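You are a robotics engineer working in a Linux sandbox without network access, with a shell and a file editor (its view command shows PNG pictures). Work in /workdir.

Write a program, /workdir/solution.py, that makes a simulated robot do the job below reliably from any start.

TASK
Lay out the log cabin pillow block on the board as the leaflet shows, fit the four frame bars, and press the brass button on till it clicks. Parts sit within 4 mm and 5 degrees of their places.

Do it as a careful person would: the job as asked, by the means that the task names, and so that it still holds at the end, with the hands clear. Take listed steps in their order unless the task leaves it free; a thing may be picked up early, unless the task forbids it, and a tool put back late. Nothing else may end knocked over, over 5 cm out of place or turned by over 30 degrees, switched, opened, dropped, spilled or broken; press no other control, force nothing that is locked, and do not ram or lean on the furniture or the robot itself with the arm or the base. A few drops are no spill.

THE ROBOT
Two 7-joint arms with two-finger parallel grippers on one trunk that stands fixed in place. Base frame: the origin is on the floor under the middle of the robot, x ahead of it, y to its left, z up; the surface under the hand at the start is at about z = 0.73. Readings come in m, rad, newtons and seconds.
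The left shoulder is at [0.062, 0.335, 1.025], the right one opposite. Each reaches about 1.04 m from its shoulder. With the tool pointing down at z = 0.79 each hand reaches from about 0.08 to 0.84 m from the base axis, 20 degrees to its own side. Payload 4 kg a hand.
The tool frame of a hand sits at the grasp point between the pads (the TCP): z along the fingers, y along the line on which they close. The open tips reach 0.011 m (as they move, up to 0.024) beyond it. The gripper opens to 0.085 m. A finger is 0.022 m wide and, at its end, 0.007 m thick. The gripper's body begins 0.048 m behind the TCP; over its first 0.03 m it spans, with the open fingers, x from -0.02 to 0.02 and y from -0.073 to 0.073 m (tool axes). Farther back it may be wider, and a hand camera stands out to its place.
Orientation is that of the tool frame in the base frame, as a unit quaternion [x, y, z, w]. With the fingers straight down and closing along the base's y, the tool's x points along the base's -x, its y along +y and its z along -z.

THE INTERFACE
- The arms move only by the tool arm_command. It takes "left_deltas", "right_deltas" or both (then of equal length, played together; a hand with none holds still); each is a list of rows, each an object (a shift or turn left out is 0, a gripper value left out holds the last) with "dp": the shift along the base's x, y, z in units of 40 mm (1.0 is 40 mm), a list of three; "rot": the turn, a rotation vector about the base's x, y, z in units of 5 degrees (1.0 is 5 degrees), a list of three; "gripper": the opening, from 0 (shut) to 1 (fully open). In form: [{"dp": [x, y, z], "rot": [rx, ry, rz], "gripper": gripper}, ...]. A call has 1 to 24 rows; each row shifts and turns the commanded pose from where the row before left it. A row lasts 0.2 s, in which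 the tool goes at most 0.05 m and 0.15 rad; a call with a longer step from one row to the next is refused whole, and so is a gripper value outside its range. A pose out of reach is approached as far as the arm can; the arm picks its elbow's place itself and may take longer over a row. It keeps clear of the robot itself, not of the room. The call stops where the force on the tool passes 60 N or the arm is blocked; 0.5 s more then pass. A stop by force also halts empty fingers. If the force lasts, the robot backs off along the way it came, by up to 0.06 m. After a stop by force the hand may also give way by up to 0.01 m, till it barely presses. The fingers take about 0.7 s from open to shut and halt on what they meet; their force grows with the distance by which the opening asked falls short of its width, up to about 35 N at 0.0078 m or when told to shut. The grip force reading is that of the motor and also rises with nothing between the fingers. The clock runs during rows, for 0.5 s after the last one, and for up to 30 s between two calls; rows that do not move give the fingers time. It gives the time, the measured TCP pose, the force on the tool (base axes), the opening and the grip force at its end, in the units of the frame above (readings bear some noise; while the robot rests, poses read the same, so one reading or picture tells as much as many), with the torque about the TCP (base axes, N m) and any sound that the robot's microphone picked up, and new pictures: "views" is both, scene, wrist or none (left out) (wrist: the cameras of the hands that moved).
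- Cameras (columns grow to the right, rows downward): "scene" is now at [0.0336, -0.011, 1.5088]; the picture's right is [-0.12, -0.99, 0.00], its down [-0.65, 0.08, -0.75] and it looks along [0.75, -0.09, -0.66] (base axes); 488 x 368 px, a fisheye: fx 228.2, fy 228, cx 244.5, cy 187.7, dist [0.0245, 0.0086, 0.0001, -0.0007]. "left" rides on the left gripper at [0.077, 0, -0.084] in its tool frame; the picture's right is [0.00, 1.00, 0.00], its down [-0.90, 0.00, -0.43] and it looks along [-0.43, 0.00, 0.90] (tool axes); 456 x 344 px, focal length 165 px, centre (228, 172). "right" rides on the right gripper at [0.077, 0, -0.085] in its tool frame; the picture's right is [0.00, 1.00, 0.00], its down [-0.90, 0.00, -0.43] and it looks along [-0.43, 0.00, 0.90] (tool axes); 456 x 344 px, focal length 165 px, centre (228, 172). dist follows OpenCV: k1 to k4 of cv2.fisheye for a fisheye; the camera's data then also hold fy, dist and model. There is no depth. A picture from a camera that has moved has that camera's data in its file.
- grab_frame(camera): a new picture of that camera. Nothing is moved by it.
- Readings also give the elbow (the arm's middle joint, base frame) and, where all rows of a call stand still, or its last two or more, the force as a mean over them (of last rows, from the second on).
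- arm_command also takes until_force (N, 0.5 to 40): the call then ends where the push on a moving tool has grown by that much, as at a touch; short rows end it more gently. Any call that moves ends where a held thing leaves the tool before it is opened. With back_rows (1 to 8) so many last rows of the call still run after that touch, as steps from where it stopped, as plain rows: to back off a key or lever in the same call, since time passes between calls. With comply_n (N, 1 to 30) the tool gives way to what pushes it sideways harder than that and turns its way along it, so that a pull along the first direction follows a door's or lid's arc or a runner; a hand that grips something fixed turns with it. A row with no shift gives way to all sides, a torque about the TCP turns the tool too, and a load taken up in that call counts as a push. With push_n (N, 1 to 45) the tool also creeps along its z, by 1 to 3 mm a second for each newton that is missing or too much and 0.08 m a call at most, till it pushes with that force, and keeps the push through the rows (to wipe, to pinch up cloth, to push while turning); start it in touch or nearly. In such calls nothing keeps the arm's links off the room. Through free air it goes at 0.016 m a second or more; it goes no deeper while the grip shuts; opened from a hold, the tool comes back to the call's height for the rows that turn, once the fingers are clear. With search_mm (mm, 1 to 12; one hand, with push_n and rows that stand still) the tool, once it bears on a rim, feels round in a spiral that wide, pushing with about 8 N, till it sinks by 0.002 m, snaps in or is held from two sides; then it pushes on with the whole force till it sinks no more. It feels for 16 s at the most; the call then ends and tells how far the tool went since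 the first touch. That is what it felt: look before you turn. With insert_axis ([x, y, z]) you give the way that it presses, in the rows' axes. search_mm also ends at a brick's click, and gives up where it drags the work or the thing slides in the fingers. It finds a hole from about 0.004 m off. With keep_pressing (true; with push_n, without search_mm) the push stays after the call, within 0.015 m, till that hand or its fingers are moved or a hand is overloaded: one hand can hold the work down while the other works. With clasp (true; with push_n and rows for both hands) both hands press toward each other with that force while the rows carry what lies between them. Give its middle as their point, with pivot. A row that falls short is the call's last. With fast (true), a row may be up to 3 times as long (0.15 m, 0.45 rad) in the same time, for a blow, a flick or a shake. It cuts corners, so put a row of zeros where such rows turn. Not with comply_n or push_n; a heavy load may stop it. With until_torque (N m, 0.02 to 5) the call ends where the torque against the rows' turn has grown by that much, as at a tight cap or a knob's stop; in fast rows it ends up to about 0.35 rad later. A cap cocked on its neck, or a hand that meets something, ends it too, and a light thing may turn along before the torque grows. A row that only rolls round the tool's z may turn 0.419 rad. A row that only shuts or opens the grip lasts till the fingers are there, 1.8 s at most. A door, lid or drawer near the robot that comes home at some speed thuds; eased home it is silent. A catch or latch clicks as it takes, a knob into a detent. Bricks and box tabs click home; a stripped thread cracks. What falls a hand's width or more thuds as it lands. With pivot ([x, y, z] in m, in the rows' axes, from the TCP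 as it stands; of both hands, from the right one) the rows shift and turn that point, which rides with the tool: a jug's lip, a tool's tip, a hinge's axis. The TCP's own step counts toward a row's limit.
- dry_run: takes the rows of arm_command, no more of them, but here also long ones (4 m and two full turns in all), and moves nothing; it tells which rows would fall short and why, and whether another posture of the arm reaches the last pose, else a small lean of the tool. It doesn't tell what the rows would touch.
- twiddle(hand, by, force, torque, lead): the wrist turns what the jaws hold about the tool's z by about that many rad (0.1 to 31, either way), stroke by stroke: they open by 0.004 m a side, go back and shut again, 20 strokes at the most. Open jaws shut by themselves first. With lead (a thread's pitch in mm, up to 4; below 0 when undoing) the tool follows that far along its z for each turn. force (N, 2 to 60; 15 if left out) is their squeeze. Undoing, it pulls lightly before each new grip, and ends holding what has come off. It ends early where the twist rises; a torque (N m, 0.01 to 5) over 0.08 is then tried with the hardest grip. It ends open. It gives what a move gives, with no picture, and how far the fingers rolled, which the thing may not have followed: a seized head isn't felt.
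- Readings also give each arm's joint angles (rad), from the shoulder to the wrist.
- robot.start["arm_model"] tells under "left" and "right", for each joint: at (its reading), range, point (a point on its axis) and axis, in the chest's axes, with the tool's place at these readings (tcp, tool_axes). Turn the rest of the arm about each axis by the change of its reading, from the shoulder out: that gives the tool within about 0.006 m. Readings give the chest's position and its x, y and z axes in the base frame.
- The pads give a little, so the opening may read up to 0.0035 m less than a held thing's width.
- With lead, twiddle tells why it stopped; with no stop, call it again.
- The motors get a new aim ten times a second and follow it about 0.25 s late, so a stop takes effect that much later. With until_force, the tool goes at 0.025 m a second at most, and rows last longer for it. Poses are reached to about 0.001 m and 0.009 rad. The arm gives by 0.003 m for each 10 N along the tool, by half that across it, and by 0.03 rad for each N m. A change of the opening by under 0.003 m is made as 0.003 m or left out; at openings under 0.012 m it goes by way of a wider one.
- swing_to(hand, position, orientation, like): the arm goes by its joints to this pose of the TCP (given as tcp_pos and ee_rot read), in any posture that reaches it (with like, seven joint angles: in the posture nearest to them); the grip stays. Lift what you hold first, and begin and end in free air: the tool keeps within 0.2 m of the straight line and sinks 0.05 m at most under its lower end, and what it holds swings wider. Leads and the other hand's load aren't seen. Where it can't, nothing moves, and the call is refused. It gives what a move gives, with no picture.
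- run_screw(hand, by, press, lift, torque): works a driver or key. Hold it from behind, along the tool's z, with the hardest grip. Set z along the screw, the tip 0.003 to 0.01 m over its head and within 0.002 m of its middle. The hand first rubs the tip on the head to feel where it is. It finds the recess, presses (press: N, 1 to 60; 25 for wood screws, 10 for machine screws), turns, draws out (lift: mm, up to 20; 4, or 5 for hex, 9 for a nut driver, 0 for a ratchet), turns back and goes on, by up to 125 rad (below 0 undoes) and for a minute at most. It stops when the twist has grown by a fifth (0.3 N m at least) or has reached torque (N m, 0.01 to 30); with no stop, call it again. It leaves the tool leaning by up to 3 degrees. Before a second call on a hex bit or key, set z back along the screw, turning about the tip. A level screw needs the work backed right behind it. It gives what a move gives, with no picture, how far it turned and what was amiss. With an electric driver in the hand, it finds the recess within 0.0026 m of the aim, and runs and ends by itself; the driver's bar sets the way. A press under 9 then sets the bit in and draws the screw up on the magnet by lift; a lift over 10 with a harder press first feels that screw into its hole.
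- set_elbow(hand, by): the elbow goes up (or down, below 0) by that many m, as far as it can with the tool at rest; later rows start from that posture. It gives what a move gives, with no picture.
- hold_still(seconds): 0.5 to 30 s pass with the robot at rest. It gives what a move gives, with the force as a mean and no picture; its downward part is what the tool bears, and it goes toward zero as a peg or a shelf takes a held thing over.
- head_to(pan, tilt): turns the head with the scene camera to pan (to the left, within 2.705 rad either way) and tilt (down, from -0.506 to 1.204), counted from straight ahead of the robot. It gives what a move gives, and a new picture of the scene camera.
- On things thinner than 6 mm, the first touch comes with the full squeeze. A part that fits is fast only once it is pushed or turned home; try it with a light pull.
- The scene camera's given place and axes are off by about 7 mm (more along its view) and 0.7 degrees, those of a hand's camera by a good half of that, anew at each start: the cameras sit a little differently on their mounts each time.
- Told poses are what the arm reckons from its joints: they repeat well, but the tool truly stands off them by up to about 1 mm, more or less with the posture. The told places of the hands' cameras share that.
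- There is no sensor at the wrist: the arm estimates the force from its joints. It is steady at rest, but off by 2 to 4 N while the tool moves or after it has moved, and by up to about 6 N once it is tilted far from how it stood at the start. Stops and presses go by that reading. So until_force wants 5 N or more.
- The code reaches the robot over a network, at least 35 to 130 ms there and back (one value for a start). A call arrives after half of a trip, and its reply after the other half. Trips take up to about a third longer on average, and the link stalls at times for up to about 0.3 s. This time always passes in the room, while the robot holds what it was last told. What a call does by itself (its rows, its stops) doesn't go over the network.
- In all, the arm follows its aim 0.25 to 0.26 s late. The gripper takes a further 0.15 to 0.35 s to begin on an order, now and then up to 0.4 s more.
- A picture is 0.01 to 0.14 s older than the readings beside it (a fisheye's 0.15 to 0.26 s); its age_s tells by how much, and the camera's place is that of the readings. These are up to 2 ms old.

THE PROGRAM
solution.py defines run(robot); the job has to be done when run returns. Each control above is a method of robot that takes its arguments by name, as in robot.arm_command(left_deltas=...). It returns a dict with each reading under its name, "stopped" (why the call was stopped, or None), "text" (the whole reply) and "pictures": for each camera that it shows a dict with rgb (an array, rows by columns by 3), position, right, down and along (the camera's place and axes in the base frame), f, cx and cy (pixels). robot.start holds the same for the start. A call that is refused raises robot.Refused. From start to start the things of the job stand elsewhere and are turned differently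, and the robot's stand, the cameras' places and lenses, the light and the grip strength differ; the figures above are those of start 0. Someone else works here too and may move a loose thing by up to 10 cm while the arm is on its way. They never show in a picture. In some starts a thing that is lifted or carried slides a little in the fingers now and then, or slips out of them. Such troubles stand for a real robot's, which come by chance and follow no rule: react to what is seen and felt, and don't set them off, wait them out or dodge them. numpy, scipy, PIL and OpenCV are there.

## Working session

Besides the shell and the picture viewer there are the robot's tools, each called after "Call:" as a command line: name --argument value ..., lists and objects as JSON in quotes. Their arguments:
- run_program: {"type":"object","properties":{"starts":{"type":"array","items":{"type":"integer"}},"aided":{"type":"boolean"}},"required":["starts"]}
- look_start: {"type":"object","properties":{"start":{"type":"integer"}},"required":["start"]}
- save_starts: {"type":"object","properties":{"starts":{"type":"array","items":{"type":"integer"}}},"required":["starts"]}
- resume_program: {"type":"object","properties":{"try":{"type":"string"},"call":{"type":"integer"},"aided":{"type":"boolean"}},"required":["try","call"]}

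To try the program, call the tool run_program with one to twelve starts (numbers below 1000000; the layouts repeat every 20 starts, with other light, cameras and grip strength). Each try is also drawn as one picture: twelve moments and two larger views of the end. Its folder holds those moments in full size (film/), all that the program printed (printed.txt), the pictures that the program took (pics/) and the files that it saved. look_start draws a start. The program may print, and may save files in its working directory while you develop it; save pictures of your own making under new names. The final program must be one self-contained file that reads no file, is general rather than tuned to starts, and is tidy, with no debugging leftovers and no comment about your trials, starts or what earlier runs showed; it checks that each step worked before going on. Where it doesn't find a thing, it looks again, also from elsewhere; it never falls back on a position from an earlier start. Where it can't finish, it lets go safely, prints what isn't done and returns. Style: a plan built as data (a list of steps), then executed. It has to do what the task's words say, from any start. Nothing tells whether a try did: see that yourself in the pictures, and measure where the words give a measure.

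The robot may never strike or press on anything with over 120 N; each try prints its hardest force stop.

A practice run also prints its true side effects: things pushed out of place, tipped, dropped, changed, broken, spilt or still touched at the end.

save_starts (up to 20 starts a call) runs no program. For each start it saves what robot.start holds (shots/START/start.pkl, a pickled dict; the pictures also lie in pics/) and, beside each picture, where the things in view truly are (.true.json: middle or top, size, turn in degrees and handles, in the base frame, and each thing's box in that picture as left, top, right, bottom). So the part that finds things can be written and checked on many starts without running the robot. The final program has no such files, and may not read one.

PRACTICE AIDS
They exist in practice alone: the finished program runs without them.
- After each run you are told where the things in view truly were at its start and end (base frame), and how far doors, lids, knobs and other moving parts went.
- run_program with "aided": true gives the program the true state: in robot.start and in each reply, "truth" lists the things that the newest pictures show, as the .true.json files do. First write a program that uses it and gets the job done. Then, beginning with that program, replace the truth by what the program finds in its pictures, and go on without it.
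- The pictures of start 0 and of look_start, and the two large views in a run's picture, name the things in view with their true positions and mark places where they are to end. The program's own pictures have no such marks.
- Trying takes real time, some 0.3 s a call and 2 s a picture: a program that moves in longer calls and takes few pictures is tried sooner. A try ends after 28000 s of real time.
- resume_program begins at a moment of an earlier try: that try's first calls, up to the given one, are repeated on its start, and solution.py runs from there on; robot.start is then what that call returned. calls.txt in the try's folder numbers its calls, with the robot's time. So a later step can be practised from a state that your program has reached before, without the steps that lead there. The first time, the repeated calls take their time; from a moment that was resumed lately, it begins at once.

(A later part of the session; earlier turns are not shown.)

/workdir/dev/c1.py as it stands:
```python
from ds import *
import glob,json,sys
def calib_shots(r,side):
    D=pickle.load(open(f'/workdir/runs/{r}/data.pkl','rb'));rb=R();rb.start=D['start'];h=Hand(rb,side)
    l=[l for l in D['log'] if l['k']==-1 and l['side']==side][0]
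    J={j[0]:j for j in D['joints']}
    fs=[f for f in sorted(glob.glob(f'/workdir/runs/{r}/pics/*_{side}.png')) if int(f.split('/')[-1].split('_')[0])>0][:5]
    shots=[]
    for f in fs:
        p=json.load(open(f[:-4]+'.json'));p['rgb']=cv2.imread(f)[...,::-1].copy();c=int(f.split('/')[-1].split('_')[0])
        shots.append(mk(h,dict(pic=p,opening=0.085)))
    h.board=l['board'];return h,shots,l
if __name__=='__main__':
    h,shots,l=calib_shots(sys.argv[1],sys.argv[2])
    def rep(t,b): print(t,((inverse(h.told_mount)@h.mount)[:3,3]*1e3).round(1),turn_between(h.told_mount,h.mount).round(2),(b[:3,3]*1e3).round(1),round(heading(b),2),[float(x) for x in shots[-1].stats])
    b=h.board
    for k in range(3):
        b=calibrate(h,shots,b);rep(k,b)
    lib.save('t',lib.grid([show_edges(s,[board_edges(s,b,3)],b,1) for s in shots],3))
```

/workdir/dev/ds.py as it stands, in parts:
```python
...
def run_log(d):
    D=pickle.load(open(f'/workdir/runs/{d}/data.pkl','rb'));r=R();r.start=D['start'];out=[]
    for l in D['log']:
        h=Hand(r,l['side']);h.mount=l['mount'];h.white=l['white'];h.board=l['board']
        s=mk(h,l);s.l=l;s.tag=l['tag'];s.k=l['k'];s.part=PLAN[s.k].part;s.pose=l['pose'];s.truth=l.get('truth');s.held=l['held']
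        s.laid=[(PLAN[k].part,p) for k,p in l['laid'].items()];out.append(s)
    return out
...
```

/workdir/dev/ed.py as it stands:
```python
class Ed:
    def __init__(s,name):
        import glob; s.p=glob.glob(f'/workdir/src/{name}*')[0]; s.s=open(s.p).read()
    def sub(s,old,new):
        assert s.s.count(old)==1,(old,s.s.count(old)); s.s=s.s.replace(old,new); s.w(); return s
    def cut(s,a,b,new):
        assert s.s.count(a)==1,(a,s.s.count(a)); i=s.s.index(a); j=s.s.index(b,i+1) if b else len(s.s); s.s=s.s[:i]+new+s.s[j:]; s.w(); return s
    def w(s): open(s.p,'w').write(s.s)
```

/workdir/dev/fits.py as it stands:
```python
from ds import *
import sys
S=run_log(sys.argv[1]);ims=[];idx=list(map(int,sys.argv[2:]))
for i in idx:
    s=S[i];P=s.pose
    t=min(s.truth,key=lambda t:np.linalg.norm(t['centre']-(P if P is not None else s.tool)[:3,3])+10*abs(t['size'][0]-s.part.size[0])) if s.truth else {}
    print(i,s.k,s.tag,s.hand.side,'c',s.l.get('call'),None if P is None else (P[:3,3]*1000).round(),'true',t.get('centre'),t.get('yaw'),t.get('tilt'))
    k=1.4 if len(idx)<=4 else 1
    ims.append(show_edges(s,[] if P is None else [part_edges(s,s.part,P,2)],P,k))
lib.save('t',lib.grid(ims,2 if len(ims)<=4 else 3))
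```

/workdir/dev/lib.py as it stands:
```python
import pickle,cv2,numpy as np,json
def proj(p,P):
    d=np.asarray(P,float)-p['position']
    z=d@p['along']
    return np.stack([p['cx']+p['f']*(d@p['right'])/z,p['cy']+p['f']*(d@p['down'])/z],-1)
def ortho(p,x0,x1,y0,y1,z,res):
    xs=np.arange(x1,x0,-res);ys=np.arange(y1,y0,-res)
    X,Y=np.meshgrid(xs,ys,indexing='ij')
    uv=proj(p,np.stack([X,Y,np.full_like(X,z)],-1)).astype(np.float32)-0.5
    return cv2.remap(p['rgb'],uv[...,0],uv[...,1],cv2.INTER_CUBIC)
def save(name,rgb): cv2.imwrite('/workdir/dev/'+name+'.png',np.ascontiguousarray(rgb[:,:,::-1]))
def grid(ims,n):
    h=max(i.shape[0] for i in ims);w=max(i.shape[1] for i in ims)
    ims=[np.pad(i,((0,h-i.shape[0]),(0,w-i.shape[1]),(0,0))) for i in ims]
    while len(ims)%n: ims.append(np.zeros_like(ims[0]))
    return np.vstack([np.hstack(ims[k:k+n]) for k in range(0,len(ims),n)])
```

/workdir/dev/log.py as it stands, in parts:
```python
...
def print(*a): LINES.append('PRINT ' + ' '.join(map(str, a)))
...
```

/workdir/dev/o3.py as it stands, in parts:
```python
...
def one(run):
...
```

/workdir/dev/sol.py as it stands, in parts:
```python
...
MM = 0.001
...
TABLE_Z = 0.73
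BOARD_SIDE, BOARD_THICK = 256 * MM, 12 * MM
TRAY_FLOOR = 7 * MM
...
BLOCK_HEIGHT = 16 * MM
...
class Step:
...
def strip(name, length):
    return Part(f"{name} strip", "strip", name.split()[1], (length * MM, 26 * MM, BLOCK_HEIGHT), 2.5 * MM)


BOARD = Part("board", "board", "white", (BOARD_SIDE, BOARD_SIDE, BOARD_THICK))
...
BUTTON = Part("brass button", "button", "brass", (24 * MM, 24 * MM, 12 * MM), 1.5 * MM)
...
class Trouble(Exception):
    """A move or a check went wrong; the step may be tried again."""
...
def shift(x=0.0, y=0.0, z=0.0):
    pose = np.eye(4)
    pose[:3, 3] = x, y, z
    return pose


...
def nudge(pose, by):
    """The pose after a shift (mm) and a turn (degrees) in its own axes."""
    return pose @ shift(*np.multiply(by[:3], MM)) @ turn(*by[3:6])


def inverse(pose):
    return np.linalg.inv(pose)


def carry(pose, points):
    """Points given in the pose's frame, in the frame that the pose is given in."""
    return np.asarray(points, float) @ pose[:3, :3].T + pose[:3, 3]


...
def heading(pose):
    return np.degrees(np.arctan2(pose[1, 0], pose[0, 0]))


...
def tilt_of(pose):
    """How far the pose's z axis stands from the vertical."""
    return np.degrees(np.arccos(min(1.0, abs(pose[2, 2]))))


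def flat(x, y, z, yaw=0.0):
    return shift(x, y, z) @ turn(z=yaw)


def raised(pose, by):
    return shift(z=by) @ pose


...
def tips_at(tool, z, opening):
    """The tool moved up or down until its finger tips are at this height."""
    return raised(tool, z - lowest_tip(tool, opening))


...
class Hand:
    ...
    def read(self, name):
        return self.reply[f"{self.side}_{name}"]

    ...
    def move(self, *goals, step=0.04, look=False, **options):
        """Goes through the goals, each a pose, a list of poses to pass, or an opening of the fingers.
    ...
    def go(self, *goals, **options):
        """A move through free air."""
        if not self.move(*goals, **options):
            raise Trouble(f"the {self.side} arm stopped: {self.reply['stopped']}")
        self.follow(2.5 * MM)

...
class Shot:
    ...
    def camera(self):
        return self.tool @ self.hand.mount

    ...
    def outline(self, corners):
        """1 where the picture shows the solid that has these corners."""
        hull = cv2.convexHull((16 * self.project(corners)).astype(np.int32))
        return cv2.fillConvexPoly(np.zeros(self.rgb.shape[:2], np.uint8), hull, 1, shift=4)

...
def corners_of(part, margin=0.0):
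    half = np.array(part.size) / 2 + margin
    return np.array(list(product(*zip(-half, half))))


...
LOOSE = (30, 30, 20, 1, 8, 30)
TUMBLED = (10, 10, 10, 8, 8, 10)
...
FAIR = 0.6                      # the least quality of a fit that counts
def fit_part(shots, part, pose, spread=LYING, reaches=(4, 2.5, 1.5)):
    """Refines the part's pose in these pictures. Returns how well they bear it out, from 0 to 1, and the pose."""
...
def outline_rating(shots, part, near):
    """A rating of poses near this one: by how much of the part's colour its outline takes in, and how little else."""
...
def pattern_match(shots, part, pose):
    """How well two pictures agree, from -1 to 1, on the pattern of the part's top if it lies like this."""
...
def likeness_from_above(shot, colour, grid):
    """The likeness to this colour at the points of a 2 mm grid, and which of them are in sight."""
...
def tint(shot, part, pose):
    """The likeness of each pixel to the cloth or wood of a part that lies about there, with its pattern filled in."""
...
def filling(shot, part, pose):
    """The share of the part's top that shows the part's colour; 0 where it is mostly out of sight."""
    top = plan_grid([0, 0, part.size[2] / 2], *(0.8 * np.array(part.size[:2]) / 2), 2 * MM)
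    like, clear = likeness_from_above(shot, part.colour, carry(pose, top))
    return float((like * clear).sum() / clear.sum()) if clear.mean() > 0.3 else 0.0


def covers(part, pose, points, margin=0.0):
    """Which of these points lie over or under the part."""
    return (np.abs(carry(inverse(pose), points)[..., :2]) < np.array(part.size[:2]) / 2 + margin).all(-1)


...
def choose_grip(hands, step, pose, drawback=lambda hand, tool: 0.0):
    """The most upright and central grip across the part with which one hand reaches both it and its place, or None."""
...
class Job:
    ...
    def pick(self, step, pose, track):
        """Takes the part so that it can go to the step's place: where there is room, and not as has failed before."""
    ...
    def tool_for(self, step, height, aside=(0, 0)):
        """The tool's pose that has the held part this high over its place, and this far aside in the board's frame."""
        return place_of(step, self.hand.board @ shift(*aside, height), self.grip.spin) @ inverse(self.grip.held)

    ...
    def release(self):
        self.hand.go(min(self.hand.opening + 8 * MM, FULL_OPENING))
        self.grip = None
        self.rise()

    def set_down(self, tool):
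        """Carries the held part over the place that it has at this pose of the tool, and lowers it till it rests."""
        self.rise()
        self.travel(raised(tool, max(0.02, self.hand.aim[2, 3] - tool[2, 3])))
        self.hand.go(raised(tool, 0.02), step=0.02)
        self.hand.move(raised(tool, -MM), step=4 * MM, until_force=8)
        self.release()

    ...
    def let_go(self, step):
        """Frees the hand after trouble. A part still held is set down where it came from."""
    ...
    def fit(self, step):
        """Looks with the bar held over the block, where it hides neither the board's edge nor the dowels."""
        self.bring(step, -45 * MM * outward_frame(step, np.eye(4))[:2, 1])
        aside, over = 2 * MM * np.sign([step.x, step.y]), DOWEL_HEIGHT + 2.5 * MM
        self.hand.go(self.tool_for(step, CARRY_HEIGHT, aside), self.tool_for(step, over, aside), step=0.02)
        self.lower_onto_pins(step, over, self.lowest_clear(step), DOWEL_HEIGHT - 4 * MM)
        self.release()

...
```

```bash
cd /workdir; grep -n "^16\|^1[345]" runs/027_start210/notes.txt | grep -E "seat|low|held|TROUBLE|shut|crowd" | sed -n '1,200p' | awk '{ $NF=""; print}' | cut -c1-110 | sed -n '18,50p'; grep " seat " runs/027_start210/notes.txt | awk '{printf "%s%s %s%s%s;", $1,$2,$6,$7,$11}' | tr -d '[]' | cut -c1-1800
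```

```text
596:15 l t1394 c582 seat [-0.2, -0.2, 0.0] [0.0, -0.0, -0.1] ((0.74), (791.0)) 
600:16 r t1407 c585 crowd 0.00 [22.5, -0.0, 24.9] [-180.0, -0.0, -0.0] 57/76/72 *99/78/86 41/59/16 98/78/86 99
601:16 r t1412 c588 shut [0.4, -0.5, -0.6] [0.1, -0.2, -0.0] ('None', [0.5, 0.3, -1.6], 
603:16 r t1419 c594 TROUBLE INJECTED at 0.28 None ('None', [0.0, -0.5, -1.1], 
638:16 r t1474 c608 crowd 0.00 [22.5, -0.0, 24.9] [-180.0, -0.0, -0.0] 48/66/26 46/73/10 11/61/51 74/73/27 *75
639:16 r t1479 c611 shut [0.3, -0.7, -0.4] [0.1, -0.1, -0.0] ('None', [-0.7, -1.0, 0.0], 
640:16 r t1485 c613 held [-1.4, -0.1, -3.3] [0.0, 0.4, 0.1] ((0.73), 0.93) 
642:16 r t1490 c616 low [0.3, 0.4, 12.1] [0.2, 0.2, -0.0] ('None', [-0.8, -1.5, 8.6], 
643:16 r t1495 c620 low [2.3, 0.8, 14.0] [0.0, -0.6, -0.2] ('stopped in row 8 (righ', [-0.5, -0.8, 0.2], 
644:16 r t1497 c621 low [2.2, 0.7, 14.0] [-0.1, -0.5, -0.0] ('stopped in row 6 (righ', [-0.2, -0.5, 0.4], 
645:16 r t1503 c626 low [-1.1, -0.5, 12.0] [0.0, 0.0, -0.0] ('stopped in row 8 (righ', [-0.3, -0.3, -0.2], 
646:16 r t1505 c627 low [-0.7, -0.1, 12.0] [0.0, 0.0, 0.1] ('stopped in row 5 (righ', [0.0, -0.6, -0.2], 
647:16 r t1510 c632 low [0.5, 1.4, 12.1] [0.0, -0.1, -0.0] ('stopped in row 8 (righ', [-0.1, -1.5, 0.3], 
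648:16 r t1512 c633 low [0.5, 1.5, 12.1] [0.1, -0.1, -0.0] ('None', [-0.9, -3.0, 9.6], 
649:16 r t1518 c638 low [-0.0, -0.9, 12.0] [0.0, 0.0, 0.1] ('stopped in row 8 (righ', [0.3, -0.9, -1.3], 
650:16 r t1520 c639 low [0.2, -0.9, 12.0] [0.0, 0.0, -0.0] ('stopped in row 5 (righ', [-0.4, -1.1, -0.7], 
651:16 r t1524 c641 low [3.6, 0.1, 13.7] [0.0, -0.5, 0.1] ('stopped in row 8 (righ', [0.1, -0.8, 0.5], 
652:16 r t1526 c642 low [3.4, 0.2, 13.6] [0.0, -0.4, 0.1] ('stopped in row 6 (righ', [-0.1, -1.1, 0.5], 
653:16 r t1530 c645 low [-2.8, -0.3, 11.6] [-0.1, 0.4, 0.2] ('stopped in row 8 (righ', [0.4, -1.2, 0.0], 
654:16 r t1531 c646 low [-2.6, 0.1, 11.6] [0.1, 0.2, 0.3] ('None', [-1.8, -3.8, 10.3], 
656:16 r t1531 c646 TROUBLE the frame bar doesn't go onto its pins None ('None', [-1.8, -3.8, 10.3], 
691:16 r t1598 c666 crowd 0.00 [22.5, -0.0, 24.9] [-180.0, -0.0, -0.0] 47/65/25 47/73/14 7/60/52 73/74/27 *73/
692:16 r t1602 c669 shut [-0.9, 0.3, -0.2] [0.1, 0.0, 0.1] ('None', [0.8, -1.0, -1.1], 
693:16 r t1609 c671 held [-2.5, -0.3, -3.6] [0.0, 0.4, 0.1] ((0.7), 0.97) 
695:16 r t1616 c677 low [0.5, 0.8, 13.9] [0.0, -0.5, 0.0] ('stopped in row 8 (righ', [-1.0, -0.3, -0.6], 
696:16 r t1618 c678 low [0.7, -0.1, 13.8] [0.1, -0.5, -0.1] ('stopped in row 6 (righ', [-0.8, -0.5, -0.8], 
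697:16 r t1624 c683 low [2.0, 0.7, 13.7] [0.5, -0.2, -0.1] ('None', [-1.3, -2.7, 10.0], 
698:16 r t1627 c686 low [-1.1, 0.4, 11.8] [0.0, -0.0, 0.0] ('None', [-0.9, -2.9, 9.1], 
699:16 r t1632 c689 low [0.8, 2.5, 13.6] [0.1, -0.4, -0.2] ('stopped in row 8 (righ', [-0.8, -1.2, -0.2], 
700:16 r t1634 c690 low [0.4, 1.3, 13.6] [0.1, -0.4, -0.1] ('stopped in row 6 (righ', [0.2, -1.0, -0.8], 
701:16 r t1637 c692 low [0.7, -1.1, 13.5] [-0.1, -0.2, -0.1] ('stopped in row 8 (righ', [0.9, -0.6, -1.7], 
702:16 r t1639 c693 low [0.9, -1.3, 13.5] [-0.1, -0.2, -0.1] ('stopped in row 6 (righ', [0.4, -0.7, -0.4], 
703:16 r t1643 c695 low [3.8, 0.1, 13.4] [-0.1, -0.1, -0.2] ('stopped in row 8 (righ', [0.3, -0.2, -0.7], 
0r 0.0,-0.3,-0.2;1l 6.1,-39.7,-19.3;0l 0.1,0.1,-0.2;1l 0.8,-0.6,0.1;2l 0.2,-0.3,0.5;3r 0.2,0.7,0.3;4r -0.5,-0.2,0.1;5l -1.0,-1.1,0.3;5l -0.8,-1.1,0.2;4l -1.4,0.2,0.2;3l -0.6,1.0,0.2;2l 0.6,-0.2,0.7;6l -0.3,-1.1,0.5;6r -0.8,-0.9,0.6;5r -1.2,-1.2,0.4;4r -0.9,0.2,0.3;3r -0.4,0.6,0.6;7r 2.5,1.0,-0.3;7r -1.1,0.9,-0.1;8r 28.3,26.4,1.6;7r -1.1,0.7,-0.1;6r -0.4,-0.9,0.6;5r -1.2,-0.8,0.1;4r 0.5,0.2,0.5;8r 1.4,1.9,0.2;8r 1.3,-1.2,0.2;9l 1.2,-0.4,-0.0;10l 1.4,0.9,0.3;11r -1.1,-0.1,0.1;12l 1.0,-0.5,0.1;12l 1.2,-0.5,0.1;11l -2.0,0.6,-0.1;10l 0.5,1.2,0.4;9l -1.2,0.1,0.1;12l 1.2,1.8,-0.2;11l -2.3,1.1,-0.4;10l 2.1,1.1,-0.4;9l 1.8,-0.0,-0.3;12l 2.1,-0.9,-0.4;11l -0.8,1.1,-0.4;10l -2.5,1.5,0.1;9l 1.6,1.3,0.2;12l -0.6,-0.7,-0.5;11l -2.5,-0.1,-0.5;10l 0.7,1.8,-0.1;9l 1.8,1.4,0.1;12l -0.6,-0.7,-0.5;11l -1.9,-0.2,-0.4;10l 0.5,1.6,-0.1;9l 1.7,1.4,0.2;13l 0.4,-0.1,-0.0;14r -0.4,0.1,0.0;12l -1.0,-0.8,-0.7;11l -1.9,-0.4,-0.4;10l 1.1,1.7,-0.0;9l 2.0,1.1,0.2;15l -0.2,-0.2,-0.1;12r -0.7,-0.8,-0.5;11r -1.1,-0.6,-0.4;10r 0.0,0.9,-0.1;9r 1.5,0.8,0.1;12r -0.4,-0.9,-0.4;11r -1.3,-0.7,-0.4;10r 0.2,0.7,-0.1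;9r 1.2,0.8,0.1;12r -0.6,-0.9,-0.3;11r -1.2,-0.6,-0.4;10r 0.2,0.7,-0.1;9r 1.3,0.9,0.1;12r -0.4,-0.9,-0.4;11r -1.0,-0.6,-0.4;10r 0.2,0.5,-0.1;9r 1.3,0.8,0.0;12r -0.6,-0.8,-0.3;11r -1.2,-0.6,-0.4;10r 0.0,0.6,-0.0;9r 1.4,0.9,0.1;12r 0.0,-0.9,-0.3;11r -1.4,-0.5,-0.4;10r 0.1,0.5,-0.0;9r 1.3,0.9,0.1;12r 0.3,-1.2,-0.4;11r -1.5,-0.5,-0.5;10r 0.2,0.7,-0.1;9r 1.5,0.9,0.1;12r -0.2,-1.0,-0.3;11r -1.2,-0.5,-0.4;10r 0.2,0.5,0.0;9r 1.4,0.8,0.1;12r 0.1,-1.3,-0.4;11r -1.3,-0.6,-0.4;10r 0.2,0.6,-0.1;9r 1.3,0.9,0.1;12r 0.1,-1.3,-0.3;11r -1.4,-0.6,-0.5;10r 0.0,0.8,-0.2;9r 1.5,0.8,0.1;12r 0.0,-1.2,-0.3;11r -1.2,-0.6,-0.4;10r 0.2,0.4,0.0;9r 1.6,0.9,0.1;12r 0.1,-1.1,-0.4;11r -1.0,-0.6,-0.5;10r 0.1,0.4,-0.0;9r 1.4,0.8,0.1;
```

```bash
cd /workdir; sed -n '604,607p;636,641p' runs/027_start210/notes.txt | cut -c1-170; cd dev; python3 - <<'E'
from c1 import *
S=run_log('027_start210');i=[k for k,s in enumerate(S) if s.k==16 and s.l['call'] in (608,)][0]
print([t for t in S[i].truth if 'bar' in t['name']])
h,shots,l=calib_shots('026_start118','left')
lib.save('t',lib.grid([cv2.resize(s.rgb.astype(np.uint8),None,fx=1.3,fy=1.3) for s in (S[i-1],S[i],S[i+1],shots[0])],2))
E
```

```text
16 r t1422 c595 view   None ((0.24), 0.05) #206
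16 r t1422 c595 moved  [711.7, -211.6, 746.0] yaw 60.0 pitch 0.0 ((0.24), 0.05) #206
16 r t1423 c596 view   [711.9, -206.7, 746.0] yaw 61.1 pitch -0.0 ((0.68), 1.0) #207
16 r t1423 c596 sought [711.7, -211.6, 746.0] yaw 63.0 pitch 0.0 ((0.68), 1.0) #207
16 r t1474 c608 loose  [713.1, -205.6, 751.1] yaw 61.4 pitch 0.1 48/66/26 46/73/10 11/61/51 74/73/27 *75/73/31 0/78/16 #219
16 r t1474 c608 found  [713.1, -205.6, 751.1] yaw 61.4 pitch 0.1 48/66/26 46/73/10 11/61/51 74/73/27 *75/73/31 0/78/16 #219
16 r t1474 c608 crowd 0.00 [22.5, -0.0, 24.9] [-180.0, -0.0, -0.0] 48/66/26 46/73/10 11/61/51 74/73/27 *75/73/31 0/78/16 #219
16 r t1479 c611 shut   [0.3, -0.7, -0.4] [0.1, -0.1, -0.0] ('None', [-0.7, -1.0, 0.0], 0.018)
16 r t1485 c613 held   [-1.4, -0.1, -3.3] [0.0, 0.4, 0.1] ((0.73), 0.93) #220
16 r t1485 c613 board  [-0.8, -0.4, 0.0] [0.0, 0.0, 0.0] ((0.63), (229.0)) #220
[{'name': 'frame bar', 'centre': [0.501, 0.002, 0.751], 'size': [0.225, 0.02, 0.018], 'yaw': -93.0, 'tilt': 0, 'foot_top_z': [0.742, 0.76]}, {'name': 'frame bar', 'centre': [0.62, -0.106, 0.751], 'size': [0.225, 0.02, 0.018], 'yaw': 178.0, 'tilt': 0, 'foot_top_z': [0.742, 0.76]}]
```

View /workdir/dev/t.png

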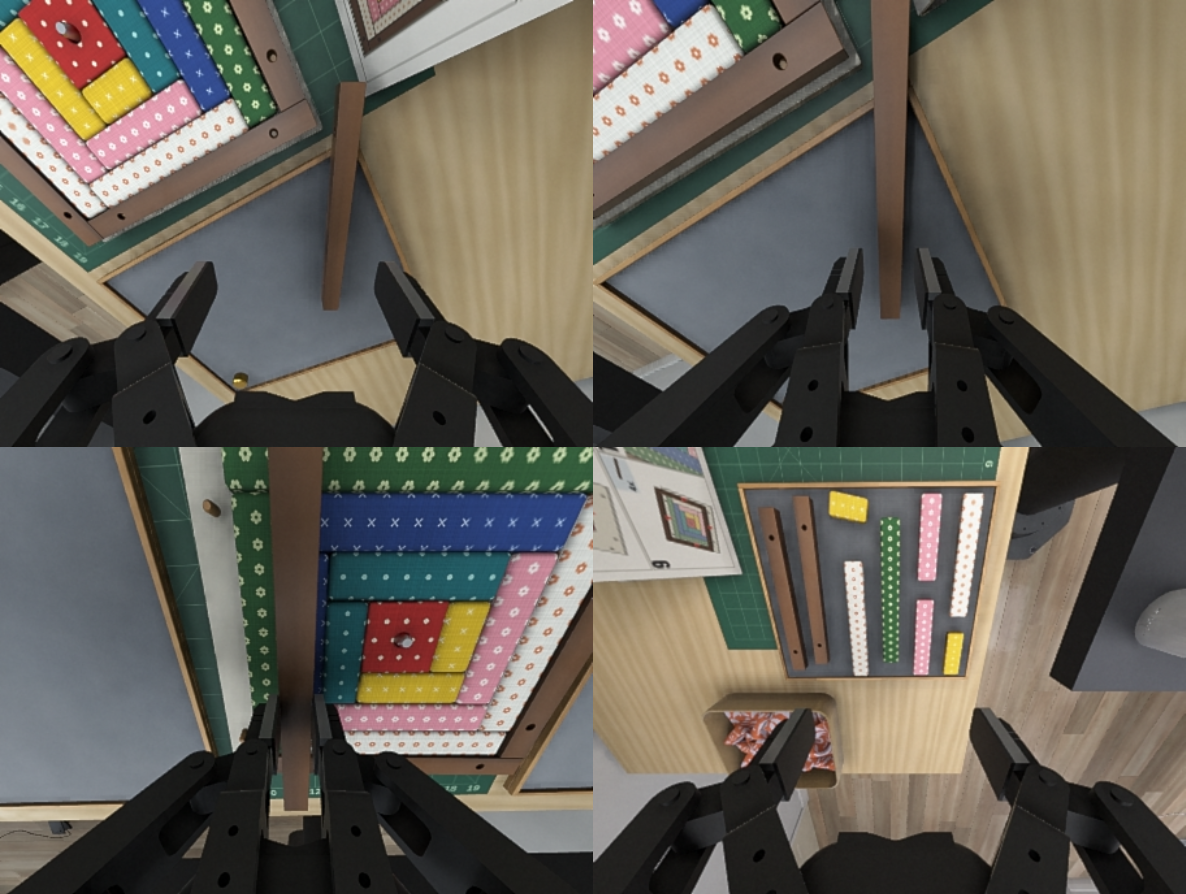

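```bash
cd /workdir; python3 - <<'E'
import glob,re,numpy as np
W={}
for f in glob.glob('runs/02[3-9]*/notes.txt')+glob.glob('runs/019*/notes.txt'):
    for l in open(f):
        if ' shut ' in l:
            k=int(l[:2]);W.setdefault('patch' if k==0 else 'strip' if k<13 else 'bar' if k<17 else 'button',[]).append(float(l.strip().split()[-1][:-1])*1e3)
for k,v in W.items():
    u,c=np.unique(np.round(np.array(v)*2)/2,return_counts=True);print(k,dict(zip(u.tolist(),c.tolist())))
E
grep "^ 8" runs/027_start211/notes.txt | sed -n '9,36p' | grep -v board | cut -c1-125; cd dev; python3 fits.py 027_start211 57 58 59 60
```

```text
patch {47.5: 23}
strip {0.0: 1, 16.0: 1, 25.5: 232, 26.0: 3, 27.5: 1}
bar {18.0: 4, 18.5: 7, 20.0: 83, 20.5: 1, 21.5: 1}
button {23.0: 3, 23.5: 1, 24.0: 13}
 8 r t475 c207 moved  [522.2, -1.6, 745.0] yaw 90.0 pitch 0.0 ((0.39), 0.72) #56
 8 r t477 c208 view   [519.5, -2.2, 745.1] yaw 89.2 pitch -0.0 ((0.69), 0.84) #57
 8 r t477 c208 sought [522.5, 3.0, 745.0] yaw 90.0 pitch 0.0 ((0.69), 0.84) #57
 8 r t480 c209 loose  None *39/34/15 30/20/30 57/21/16 0/28/-2 0/68/1 #58
 8 r t483 c210 view   [519.6, -2.1, 745.0] yaw 89.2 pitch 0.0 ((0.72), 0.85) #59
 8 r t483 c210 sought [523.7, 2.6, 745.0] yaw 90.0 pitch 0.0 ((0.72), 0.85) #59
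 8 r t486 c211 loose  [513.7, 5.1, 766.1] yaw 89.1 pitch -0.0 38/35/11 *62/14/30 57/23/9 56/50/-1 0/67/10 #60
 8 r t486 c211 found  [513.7, 5.1, 766.1] yaw 89.1 pitch -0.0 38/35/11 *62/14/30 57/23/9 56/50/-1 0/67/10 #60
 8 r t486 c211 seat   [45.0, -9.0, 16.0] [0.0, -0.0, -0.8] ((0.83), (495.0)) #60
 8 r t486 c211 crowd 0.00 [0.0, -0.0, 23.6] [-180.0, -0.0, -0.0] ((0.83), (495.0)) #60
 8 r t491 c214 shut   [-0.8, 2.0, -3.7] [-0.2, 0.1, 0.4] ('None', [1.8, -2.8, 4.4], 0.0)
 8 r t491 c214 TROUBLE the fingers missed the long blue strip None ('None', [1.8, -2.8, 4.4], 0.0)
 8 r t495 c216 view   [514.1, 6.3, 766.0] yaw 88.1 pitch 0.0 ((0.61), 0.78) #61
 8 r t495 c216 sought [523.8, 1.2, 745.0] yaw 87.0 pitch 0.0 ((0.61), 0.78) #61
 8 r t498 c217 loose  None 46/32/7 *48/18/29 74/28/15 0/50/-3 0/66/-12 #62
 8 r t502 c218 view   [518.3, -1.9, 745.0] yaw 87.9 pitch 0.0 ((0.64), 0.84) #63
 8 r t502 c218 sought [522.7, 1.7, 745.0] yaw 87.0 pitch 0.0 ((0.64), 0.84) #63
 8 r t505 c219 loose  None *54/35/2 33/19/24 53/22/9 0/38/-2 0/68/-4 #64
 8 r t509 c220 view   [518.8, -1.8, 745.1] yaw 87.9 pitch -0.0 ((0.66), 0.84) #65
 8 r t509 c220 sought [522.8, 2.3, 745.0] yaw 87.0 pitch 0.0 ((0.66), 0.84) #65
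 8 r t512 c221 loose  [516.4, 7.7, 758.1] yaw 87.2 pitch -2.6 45/32/15 22/20/25 *69/29/20 0/26/-14 0/68/7 #66
 8 r t512 c221 found  [516.4, 7.7, 758.1] yaw 87.2 pitch -2.6 45/32/15 22/20/25 *69/29/20 0/26/-14 0/68/7 #66
57 8 board right c 208 [519.  -2. 745.] true [0.521, 0.007, 0.755] -91.0 90
58 8 loose right c 209 [519.  -1. 750.] true [0.521, 0.007, 0.755] -91.0 90
59 8 board right c 210 [520.  -2. 745.] true [0.521, 0.007, 0.755] -91.0 90
60 8 loose right c 211 [514.   5. 766.] true [0.521, 0.007, 0.755] -91.0 90
```

View /workdir/dev/t.png

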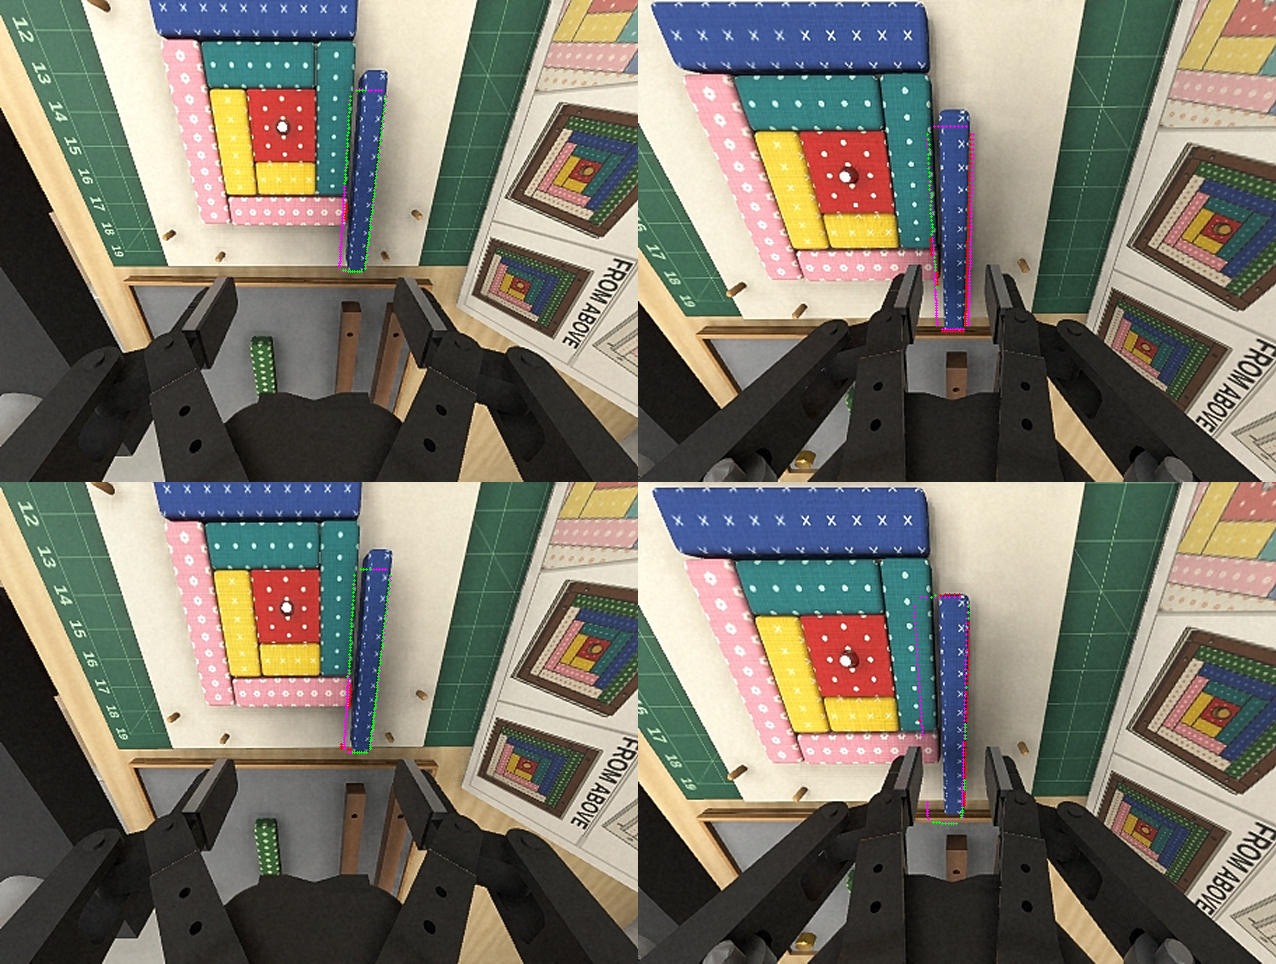

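```bash
cd /workdir/dev; cat > e.py <<'E'
from ed import Ed
Ed('00').sub("from dataclasses import dataclass, field","from dataclasses import dataclass, field, replace")
Ed('60').cut('def outline_rating(','def pattern_match(','''def outline_rating(shots, part, near):
    """A rating of poses near this one: by how much of the part's colour its outline takes in, and how little else."""
    gains = [(2 * tint(shot, part, near) - 1) * shot.clear / max(1, shot.outline(carry(near, corners_of(part))).sum())
             for shot in shots]

    def rating(shape, pose):
        solid = carry(pose, corners_of(shape, -0.3 * shape.rounding))
        masks = [shot.outline(solid) for shot in shots]
        gain = np.mean([cv2.mean(gain, mask)[0] * cv2.countNonZero(mask) for gain, mask in zip(gains, masks)])
        return gain - 20 * max(0.0, TABLE_Z - 2 * MM - solid[:, 2].min()) - 0.0006 * tilt_of(pose)

    return rating


''').cut('def measure_part(','def likeness_from_above(','''def lying_fits(shots, part, near):
    """The part fitted flat on each thing that it may lie on about there."""
    board, to_camera = shots[0].hand.board, shots[0].camera[:3, 3] - near[:3, 3]
    floor = TRAY_FLOOR - BOARD_THICK
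    levels = (0.0, BLOCK_HEIGHT) if covers(BOARD, board, near[:3, 3]) else (-BOARD_THICK, floor, floor + BLOCK_HEIGHT)
    climbs = np.add(levels, board[2, 3] + part.size[2] / 2 - near[2, 3])
    return [fit_part(shots, part, shift(*climb * to_camera / to_camera[2]) @ near) for climb in climbs]


def measure_part(shots, part, near):
    """The pose of a part from pictures of two sides, or None where they don't show it.

    It is tried flat, then at any height and tilt, and then standing on its side. A part that stands
    is given as a flat one with its top in the same place.
    """
    fits = [(part, 0.15, *fit) for fit in lying_fits(shots, part, near)]        # shape, bonus, quality, pose
    fits.append((part, 0.0, *fit_part(shots, part, near, LOOSE, (7, 4, 2, 1.5))))
    if part is BUTTON:          # it has no pattern, and so few edges that they fit at more than one height
        free_height = fits[-1][3][2, 3]
        _, _, quality, pose = max(fits, key=lambda fit: fit[1] + fit[2] - 40 * abs(fit[3][2, 3] - free_height))
        shots[-1].stats = [(round(f[2], 2), round(f[3][2, 3] * 1000)) for f in fits]; shots[-1].fitted = pose
        return pose if quality > FAIR else None

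    rating = outline_rating(shots, part, near)

    def merit(fit):
        shape, bonus, quality, pose = fit
        return bonus + quality + min(rating(shape, pose), 0.9) + 1.5 * pattern_match(shots, shape, pose)

    length, width, height = part.size
    bounds = [(-reach, reach) for reach in (20, 20, 25, 60, np.degrees(np.arcsin(min(0.9, 45 * MM / length))), 25)]
    rough = nudge(near, differential_evolution(lambda by: -rating(part, nudge(near, by)), bounds, x0=np.zeros(6),
                                               popsize=8, maxiter=60, seed=0, polish=False).x)
    fits.append((part, 0.0, *fit_part(shots, part, rough, TUMBLED)))
    if max(fits, key=merit)[2] < 0.85:
        standing = replace(part, size=(length, height, width), holes=())
        fits += [(standing, 0.0, *fit) for fit in lying_fits(shots, standing, near)]
        fits.append((standing, 0.0, *fit_part(shots, standing, near, LOOSE, (7, 4, 2, 1.5))))
    shape, _, quality, pose = max(fits, key=merit)
    shots[-1].stats = " ".join(f"{'*' * (p is pose)}{'S' * (s is not part)}{q * 100:.0f}/{rating(s, p) * 100:.0f}/{pattern_match(shots, s, p) * 100:.0f}" for s, _, q, p in fits + [(part, 0, 0, rough)]); shots[-1].fitted = pose
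    if quality > FAIR:
        return pose @ shift(z=(shape.size[2] - height) / 2)
    return rough if part.colour != "white" and min(filling(shot, part, rough) for shot in shots) > 0.85 else None


''')
Ed('80').sub('''    failed: list = field''','''    standing: bool = False      # whether the fingers found it on its side
    failed: list = field''').sub('''        track.failed.clear()
        self.grip = grip
''','''        track.failed.clear()
        track.standing = hand.opening < np.mean(part.size[1:])
        self.grip = grip
''').sub('''        return abs(self.hand.opening - part.size[1]) < 3.5 * MM and self.hand.read("grip_force") > 10
''','''        return np.abs(self.hand.opening - np.array(part.size[1:])).min() < 3.5 * MM and self.hand.read("grip_force") > 10
''').cut('''        self.hand.move(raised(tool, -MM), step=4 * MM, until_force=8)
''','''    def let_go(''','''        self.hand.move(raised(tool, -MM), step=4 * MM, until_force=8)

    def topple(self, part, floor):
        """Tips over the part that stands between the fingers: one pad takes its upper edge round the far lower one."""
        hand, thick, high = self.hand, part.size[2], part.size[1] - 5 * MM
        hand.go(thick + 10 * MM)
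        ahead = hand.aim[:3, 1] * [1, 1, 0]
        start = tips_at(shift(*5 * MM * ahead) @ hand.aim, floor + high, thick + 10 * MM)
        hand.move([shift(*(thick * (1 - np.cos(tip)) + high * np.sin(tip)) * ahead)
                   @ raised(start, thick * np.sin(tip) - high * (1 - np.cos(tip))) for tip in np.radians(range(0, 71, 10))],
                  step=2 * MM)

    def set_aside(self, step, pose, track):
        """Lays a part that has fallen flat in its tray again. Returns whether that is within reach."""
        source = inverse(self.hand.board) @ track.source
        back = Step("set_aside", step.part, *carry(source, [0, 0, -step.part.size[2] / 2]), heading(source))
        if choose_grip([self.hand], back, pose) is None:
            return False
        self.pick(back, pose, track)
        self.set_down(self.tool_for(back, 0.0) @ shift(y=-10 * MM * track.standing))
        if track.standing:
            self.topple(step.part, self.hand.board[2, 3] + back.z)
        self.release()
        track.last_seen, track.standing = track.source, False
        return True

''').sub('''                    if gripping:
                        return self.set_down(self.grip.tool)
                    fallen, self.grip = hand.pose @ self.grip.held, None
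                    self.tracks[step].last_seen = flat(*fallen[:2, 3], hand.board[2, 3] + 8 * MM, heading(fallen))
''','''                    if gripping:
                        self.set_down(self.grip.tool)
                    else:
                        fallen, self.grip = hand.pose @ self.grip.held, None
                        self.tracks[step].last_seen = flat(*fallen[:2, 3], hand.board[2, 3] + 8 * MM, heading(fallen))
''').sub("tilt_of(pose) > 12 or on_board and self.in_doubt)","track.standing or tilt_of(pose) > 12 or on_board and self.in_doubt)").sub('''        self.pick(step, pose, track)
        getattr''','''        self.pick(step, pose, track)
        if track.standing:
            raise Trouble(f"the {step.part.name} stands on its side")
        getattr''')
E
python3 e.py; cat ../src/[0-8]*.py > sol.py; cat o3.py | head -40; python3 - <<'E'
from ds import *
for r,idx in (('027_start211',(58,60,62,64,66)),('027_start210',(208,219))):
    S=run_log(r)
    for i in idx:
        near=S[i-1].pose
        p=measure_part([S[i-1],S[i]],S[i].part,near);print(i,None if p is None else ((p[:3,3]*1e3).round(1),round(tilt_of(p))),S[i].stats, None if p is None else round(filling(S[i],S[i].part,p),2))
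E
```

```text
from ds import *
import sys,glob,os,sol
from multiprocessing import Pool
def one(run):
    S=run_log(run);out=[];Q=[];rnd=np.random.default_rng(0)
    for a in range(min(len(S)-1,130)):
        v,s=S[a],S[a+1]
        if v.tag not in('view','board') or s.tag!='loose' or v.pose is None or not s.truth or s.part is BUTTON: continue
        t=min(s.truth,key=lambda t:np.linalg.norm(t['centre']-v.pose[:3,3])+10*abs(t['size'][0]-s.part.size[0]))
        if np.linalg.norm(t['centre']-v.pose[:3,3])>.04: continue
        if s.part.colour!='white' and not t['tilt'] and rnd.random()<.6: continue
        g=flat(*t['centre'][:2]+rnd.normal(0,.0015,2),t['centre'][2],t['yaw']+rnd.normal(0,.7))
        q,P=fit_part([v],s.part,g);sought=q<.75
        if sought:
            f=sightings(v,s.part,g[:3,3],.2);f=max(f,key=lambda x:x[0]-2*distance(x[1],g))[1] if f else g
            P=max((q-.1,P),fit_part([v],s.part,f),(.5,f),key=lambda f:f[0])[1]
        R=measure_part([v,s],s.part,P);P=R if R is not None else P
        e=(P[:3,3]-t['centre'])*1000
        Q.append((sought,tilt_of(P)>.1))
        if R is None or np.abs(e[:2]).max()>3.5 or abs(e[2])>2.5 or abs(tilt_of(P)-t['tilt'])>3:
            out.append(f"{run} {a} k{s.k} {s.part.colour} q{q:.2f} e{e.round()} tilt {tilt_of(P):.0f}/{t['tilt']} {R is None} {s.stats}")
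        v.likenesses.clear();s.likenesses.clear()
    return out,Q
res=[one(r) for r in sys.argv[1:]]
for o,_ in res: print('\n'.join(o[:12]))
Q=np.array(sum([q for _,q in res],[]));print(len(Q),Q.mean(0))
58 (array([520.5,   6.9, 760. ]), 0) 38/31/13 28/18/26 58/16/15 57/28/58 *S97/64/94 S59/41/-6 S96/64/91 0/41/19 0.68
60 (array([520.6,   6.9, 759.1]), 1) 39/32/10 63/13/30 56/21/8 61/28/48 S93/63/87 S56/39/-4 *S96/64/91 0/41/11 0.68
62 (array([520. ,   6.8, 760.1]), 0) 39/24/8 15/13/17 66/20/14 0/29/38 *S97/48/95 S34/27/-0 S96/48/94 0/34/-9 0.68
64 (array([519.8,   7.1, 758.9]), 1) 44/31/2 56/16/25 56/19/9 55/16/29 S86/63/91 S44/33/9 *S96/64/91 0/41/19 0.68
66 (array([520.1,   6.9, 760. ]), 0) 45/30/15 21/18/24 77/27/20 37/28/17 *S95/64/93 S64/36/3 S96/65/84 0/41/7 0.68
208 (array([ 712.4, -206.4,  751.6]), 2) 48/70/33 43/76/18 2/64/50 73/78/30 72/78/32 S60/73/47 S96/81/19 S32/69/44 *S98/82/18 0/82/24 1.0
219 (array([ 713.1, -205.6,  751.1]), 1) 48/66/26 46/73/10 11/61/51 74/73/27 *75/73/31 S60/69/33 S95/76/12 S37/66/41 S98/77/13 0/78/16 1.0
```

```bash
cd /workdir && ls && ls src dev && wc -l src/*.py && cat dev/build.sh && cat dev/drop.py && cat dev/log.py
```

```text
dev
pics
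runs
shots
solution.py
src
start0
dev:
b1.py
base0.py
build.sh
c1.py
c2.py
c3.py
c4.py
c5.py
c6.py
c7.py
cal0.py
cal11.npy
cal12.npy
cal7.npy
cal8.npy
cal9.npy
collect.py
drop.py
ds.py
e.py
e1.py
e2.py
ed.py
fits.py
j.py
k.py
kin0.py
lib.py
log.py
m2.py
meas.py
mont.py
mont_a.png
mont_b.png
n1.py
o1.py
o2.py
o3.py
pics.py
s0_left.png
s0_right.png
s0_scene.png
s1.py
score.py
set1.pkl
short.py
slides.py
sol.py
sol_old.py
src_v1
sum.sh
t.png
t1.py
t2.png
t2.py
tr.py
v1.py
v2.py
v3.py
v4.py
v5.py
v6.py
v7.py
v8.py

src:
00_head.py
10_kit.py
20_geom.py
30_hand.py
40_shot.py
50_board.py
60_parts.py
70_grips.py
80_job.py
   22 src/00_head.py
   73 src/10_kit.py
   72 src/20_geom.py
  183 src/30_hand.py
  144 src/40_shot.py
   96 src/50_board.py
  240 src/60_parts.py
   91 src/70_grips.py
  673 src/80_job.py
 1594 total
#!/bin/bash
cd /workdir; cat "$@" > solution.py; python3 -c "import ast;ast.parse(open('solution.py').read())"

# practice only: let go of parts at random moments of their carry
_travel = Job.travel
DROPS = {}
def travel(self, goal, *then, **options):
    import zlib
    if self.grip is not None and not self.in_doubt and options.get('look'):
        k = PLAN.index(self.step)
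        rnd = np.random.default_rng([k, zlib.crc32(self.robot.start['pictures']['scene']['rgb'].tobytes())])
        if k not in DROPS and rnd.random() < P_DROP and k < 17:
            DROPS[k] = share = rnd.uniform(0.1, 1.0)
            hand = self.hand
            way = way_through([hand.aim, blend_tool(hand.aim, goal, share)], 0.018)[-60:]
            rows = []
            for pose in way:
                rows.append({"dp": ((pose[:3, 3] - hand.aim[:3, 3]) / 0.04).tolist(), "rot": (turn_between(hand.aim, pose) / 5).tolist()})
                hand.aim = pose
            rows[max(0, len(rows) - 3)]['gripper'] = (hand.opening + 0.012) / 0.085
            while rows:
                hand.command(rows[:24]); rows = rows[24:]
            hand.command([{}, {}]); hand.follow(.001)
            hand.move(raised(hand.aim, .02)); hand.move(0.0); hand.move(0.0)
            raise Trouble(f"INJECTED at {share:.2f}")
    return _travel(self, goal, *then, **options)
Job.travel = travel
P_DROP = 0.4
import pickle, traceback, time
JOINTS = []
LOG, LINES, SEEN, KEEP, CALLS = [], [], {}, [], [0]
def _note(self, tag, pose):
    hand = self.hand
    k = PLAN.index(self.step) if hasattr(self, 'step') else -1
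    if pose is None: txt = 'None'
    elif abs(pose[0, 3]) < 0.15: txt = f"{(pose[:3, 3] * 1000).round(1).tolist()} {turn_between(np.eye(4), pose).round(1).tolist()}"
    else: txt = f"{(pose[:3, 3] * 1000).round(1).tolist()} yaw {heading(pose):.1f} pitch {np.degrees(np.arcsin(pose[2, 0])):.1f}"
    fresh = hand.shot is not None and hand.side in hand.reply.get('pictures', {})
    extra = getattr(hand.shot, 'stats', '') if fresh else (str(hand.reply.get('stopped'))[:22], hand.read('ft_force'), hand.opening)
    LINES.append(f"{k:2d} {hand.side[0]} t{hand.reply.get('clock', 0):.0f} c{CALLS[0]} {tag:6s} {txt} {extra}".replace('np.float64', '').replace('array', '') + (f" #{getattr(hand.shot, "idx", len(LOG))}" if fresh else ''))
    if fresh and not hasattr(hand.shot, "idx"):
        hand.shot.idx = len(LOG)
        LOG.append(dict(k=k, tag=tag, side=hand.side, pic=hand.reply['pictures'][hand.side], tcp=hand.read('tcp_pos'), opening=hand.opening, board=hand.board,
                        mount=hand.mount, white=hand.white, truth=hand.reply.get('truth'), laid={PLAN.index(s): p for s, p in self.laid.items()},
                        held=self.grip.held if self.grip else None, call=CALLS[0]))
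    if fresh: LOG[hand.shot.idx]['pose'] = getattr(hand.shot, 'fitted', None)
Job.note = _note
_follow = Hand.follow
def follow(self, slack):
    if slack > .002 and (np.abs((self.aim - self.pose)[:3, 3]).max() > slack or np.linalg.norm(turn_between(self.aim, self.pose)) > 1.5):
        LINES.append(f"   c{CALLS[0]} DRIFT {self.side} {((self.pose - self.aim)[:3, 3] * 1000).round(1).tolist()} {turn_between(self.aim, self.pose).round(1).tolist()}")
    _follow(self, slack)
Hand.follow = follow
_run = run
class Counted:
    def __init__(self, robot): self.r = robot; self.start = robot.start; self.Refused = robot.Refused
    def __getattr__(self, name):
        def call(**k):
            CALLS[0] += 1
            r = getattr(self.r, name)(**k)
            if 'left_joint angles' in r: JOINTS.append((CALLS[0], r['left_joint angles'], r['right_joint angles'], r['left_tcp_pos'], r['right_tcp_pos'], r['left_elbow'], r['right_elbow']))
            if 'out of reach' in r.get('text', ''): LINES.append(f"   c{CALLS[0]} SHORT " + [l for l in r['text'].split(chr(10)) if 'out of reach' in l][0][-110:])
            if r.get('heard') or (r.get('stopped') and 'as much as was asked' not in r['stopped']): LINES.append(f"   c{CALLS[0]} HEARD {r.get('heard')} STOP {r.get('stopped')}")
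            return r
        return call
def print(*a): LINES.append('PRINT ' + ' '.join(map(str, a)))
def run(robot):
    import builtins
    try:
        _run(Counted(robot))
    except BaseException:
        builtins.print(traceback.format_exc()[-500:])
    builtins.print([l for l in LINES if l.startswith('PRINT')][-1:], 'troubles', sum('TROUBLE' in l for l in LINES), 'moved', sum(' moved ' in l for l in LINES))
    open('notes.txt', 'w').write('\n'.join(LINES))
    pickle.dump(dict(log=LOG, joints=JOINTS, start=robot.start), open('data.pkl', 'wb'))
```

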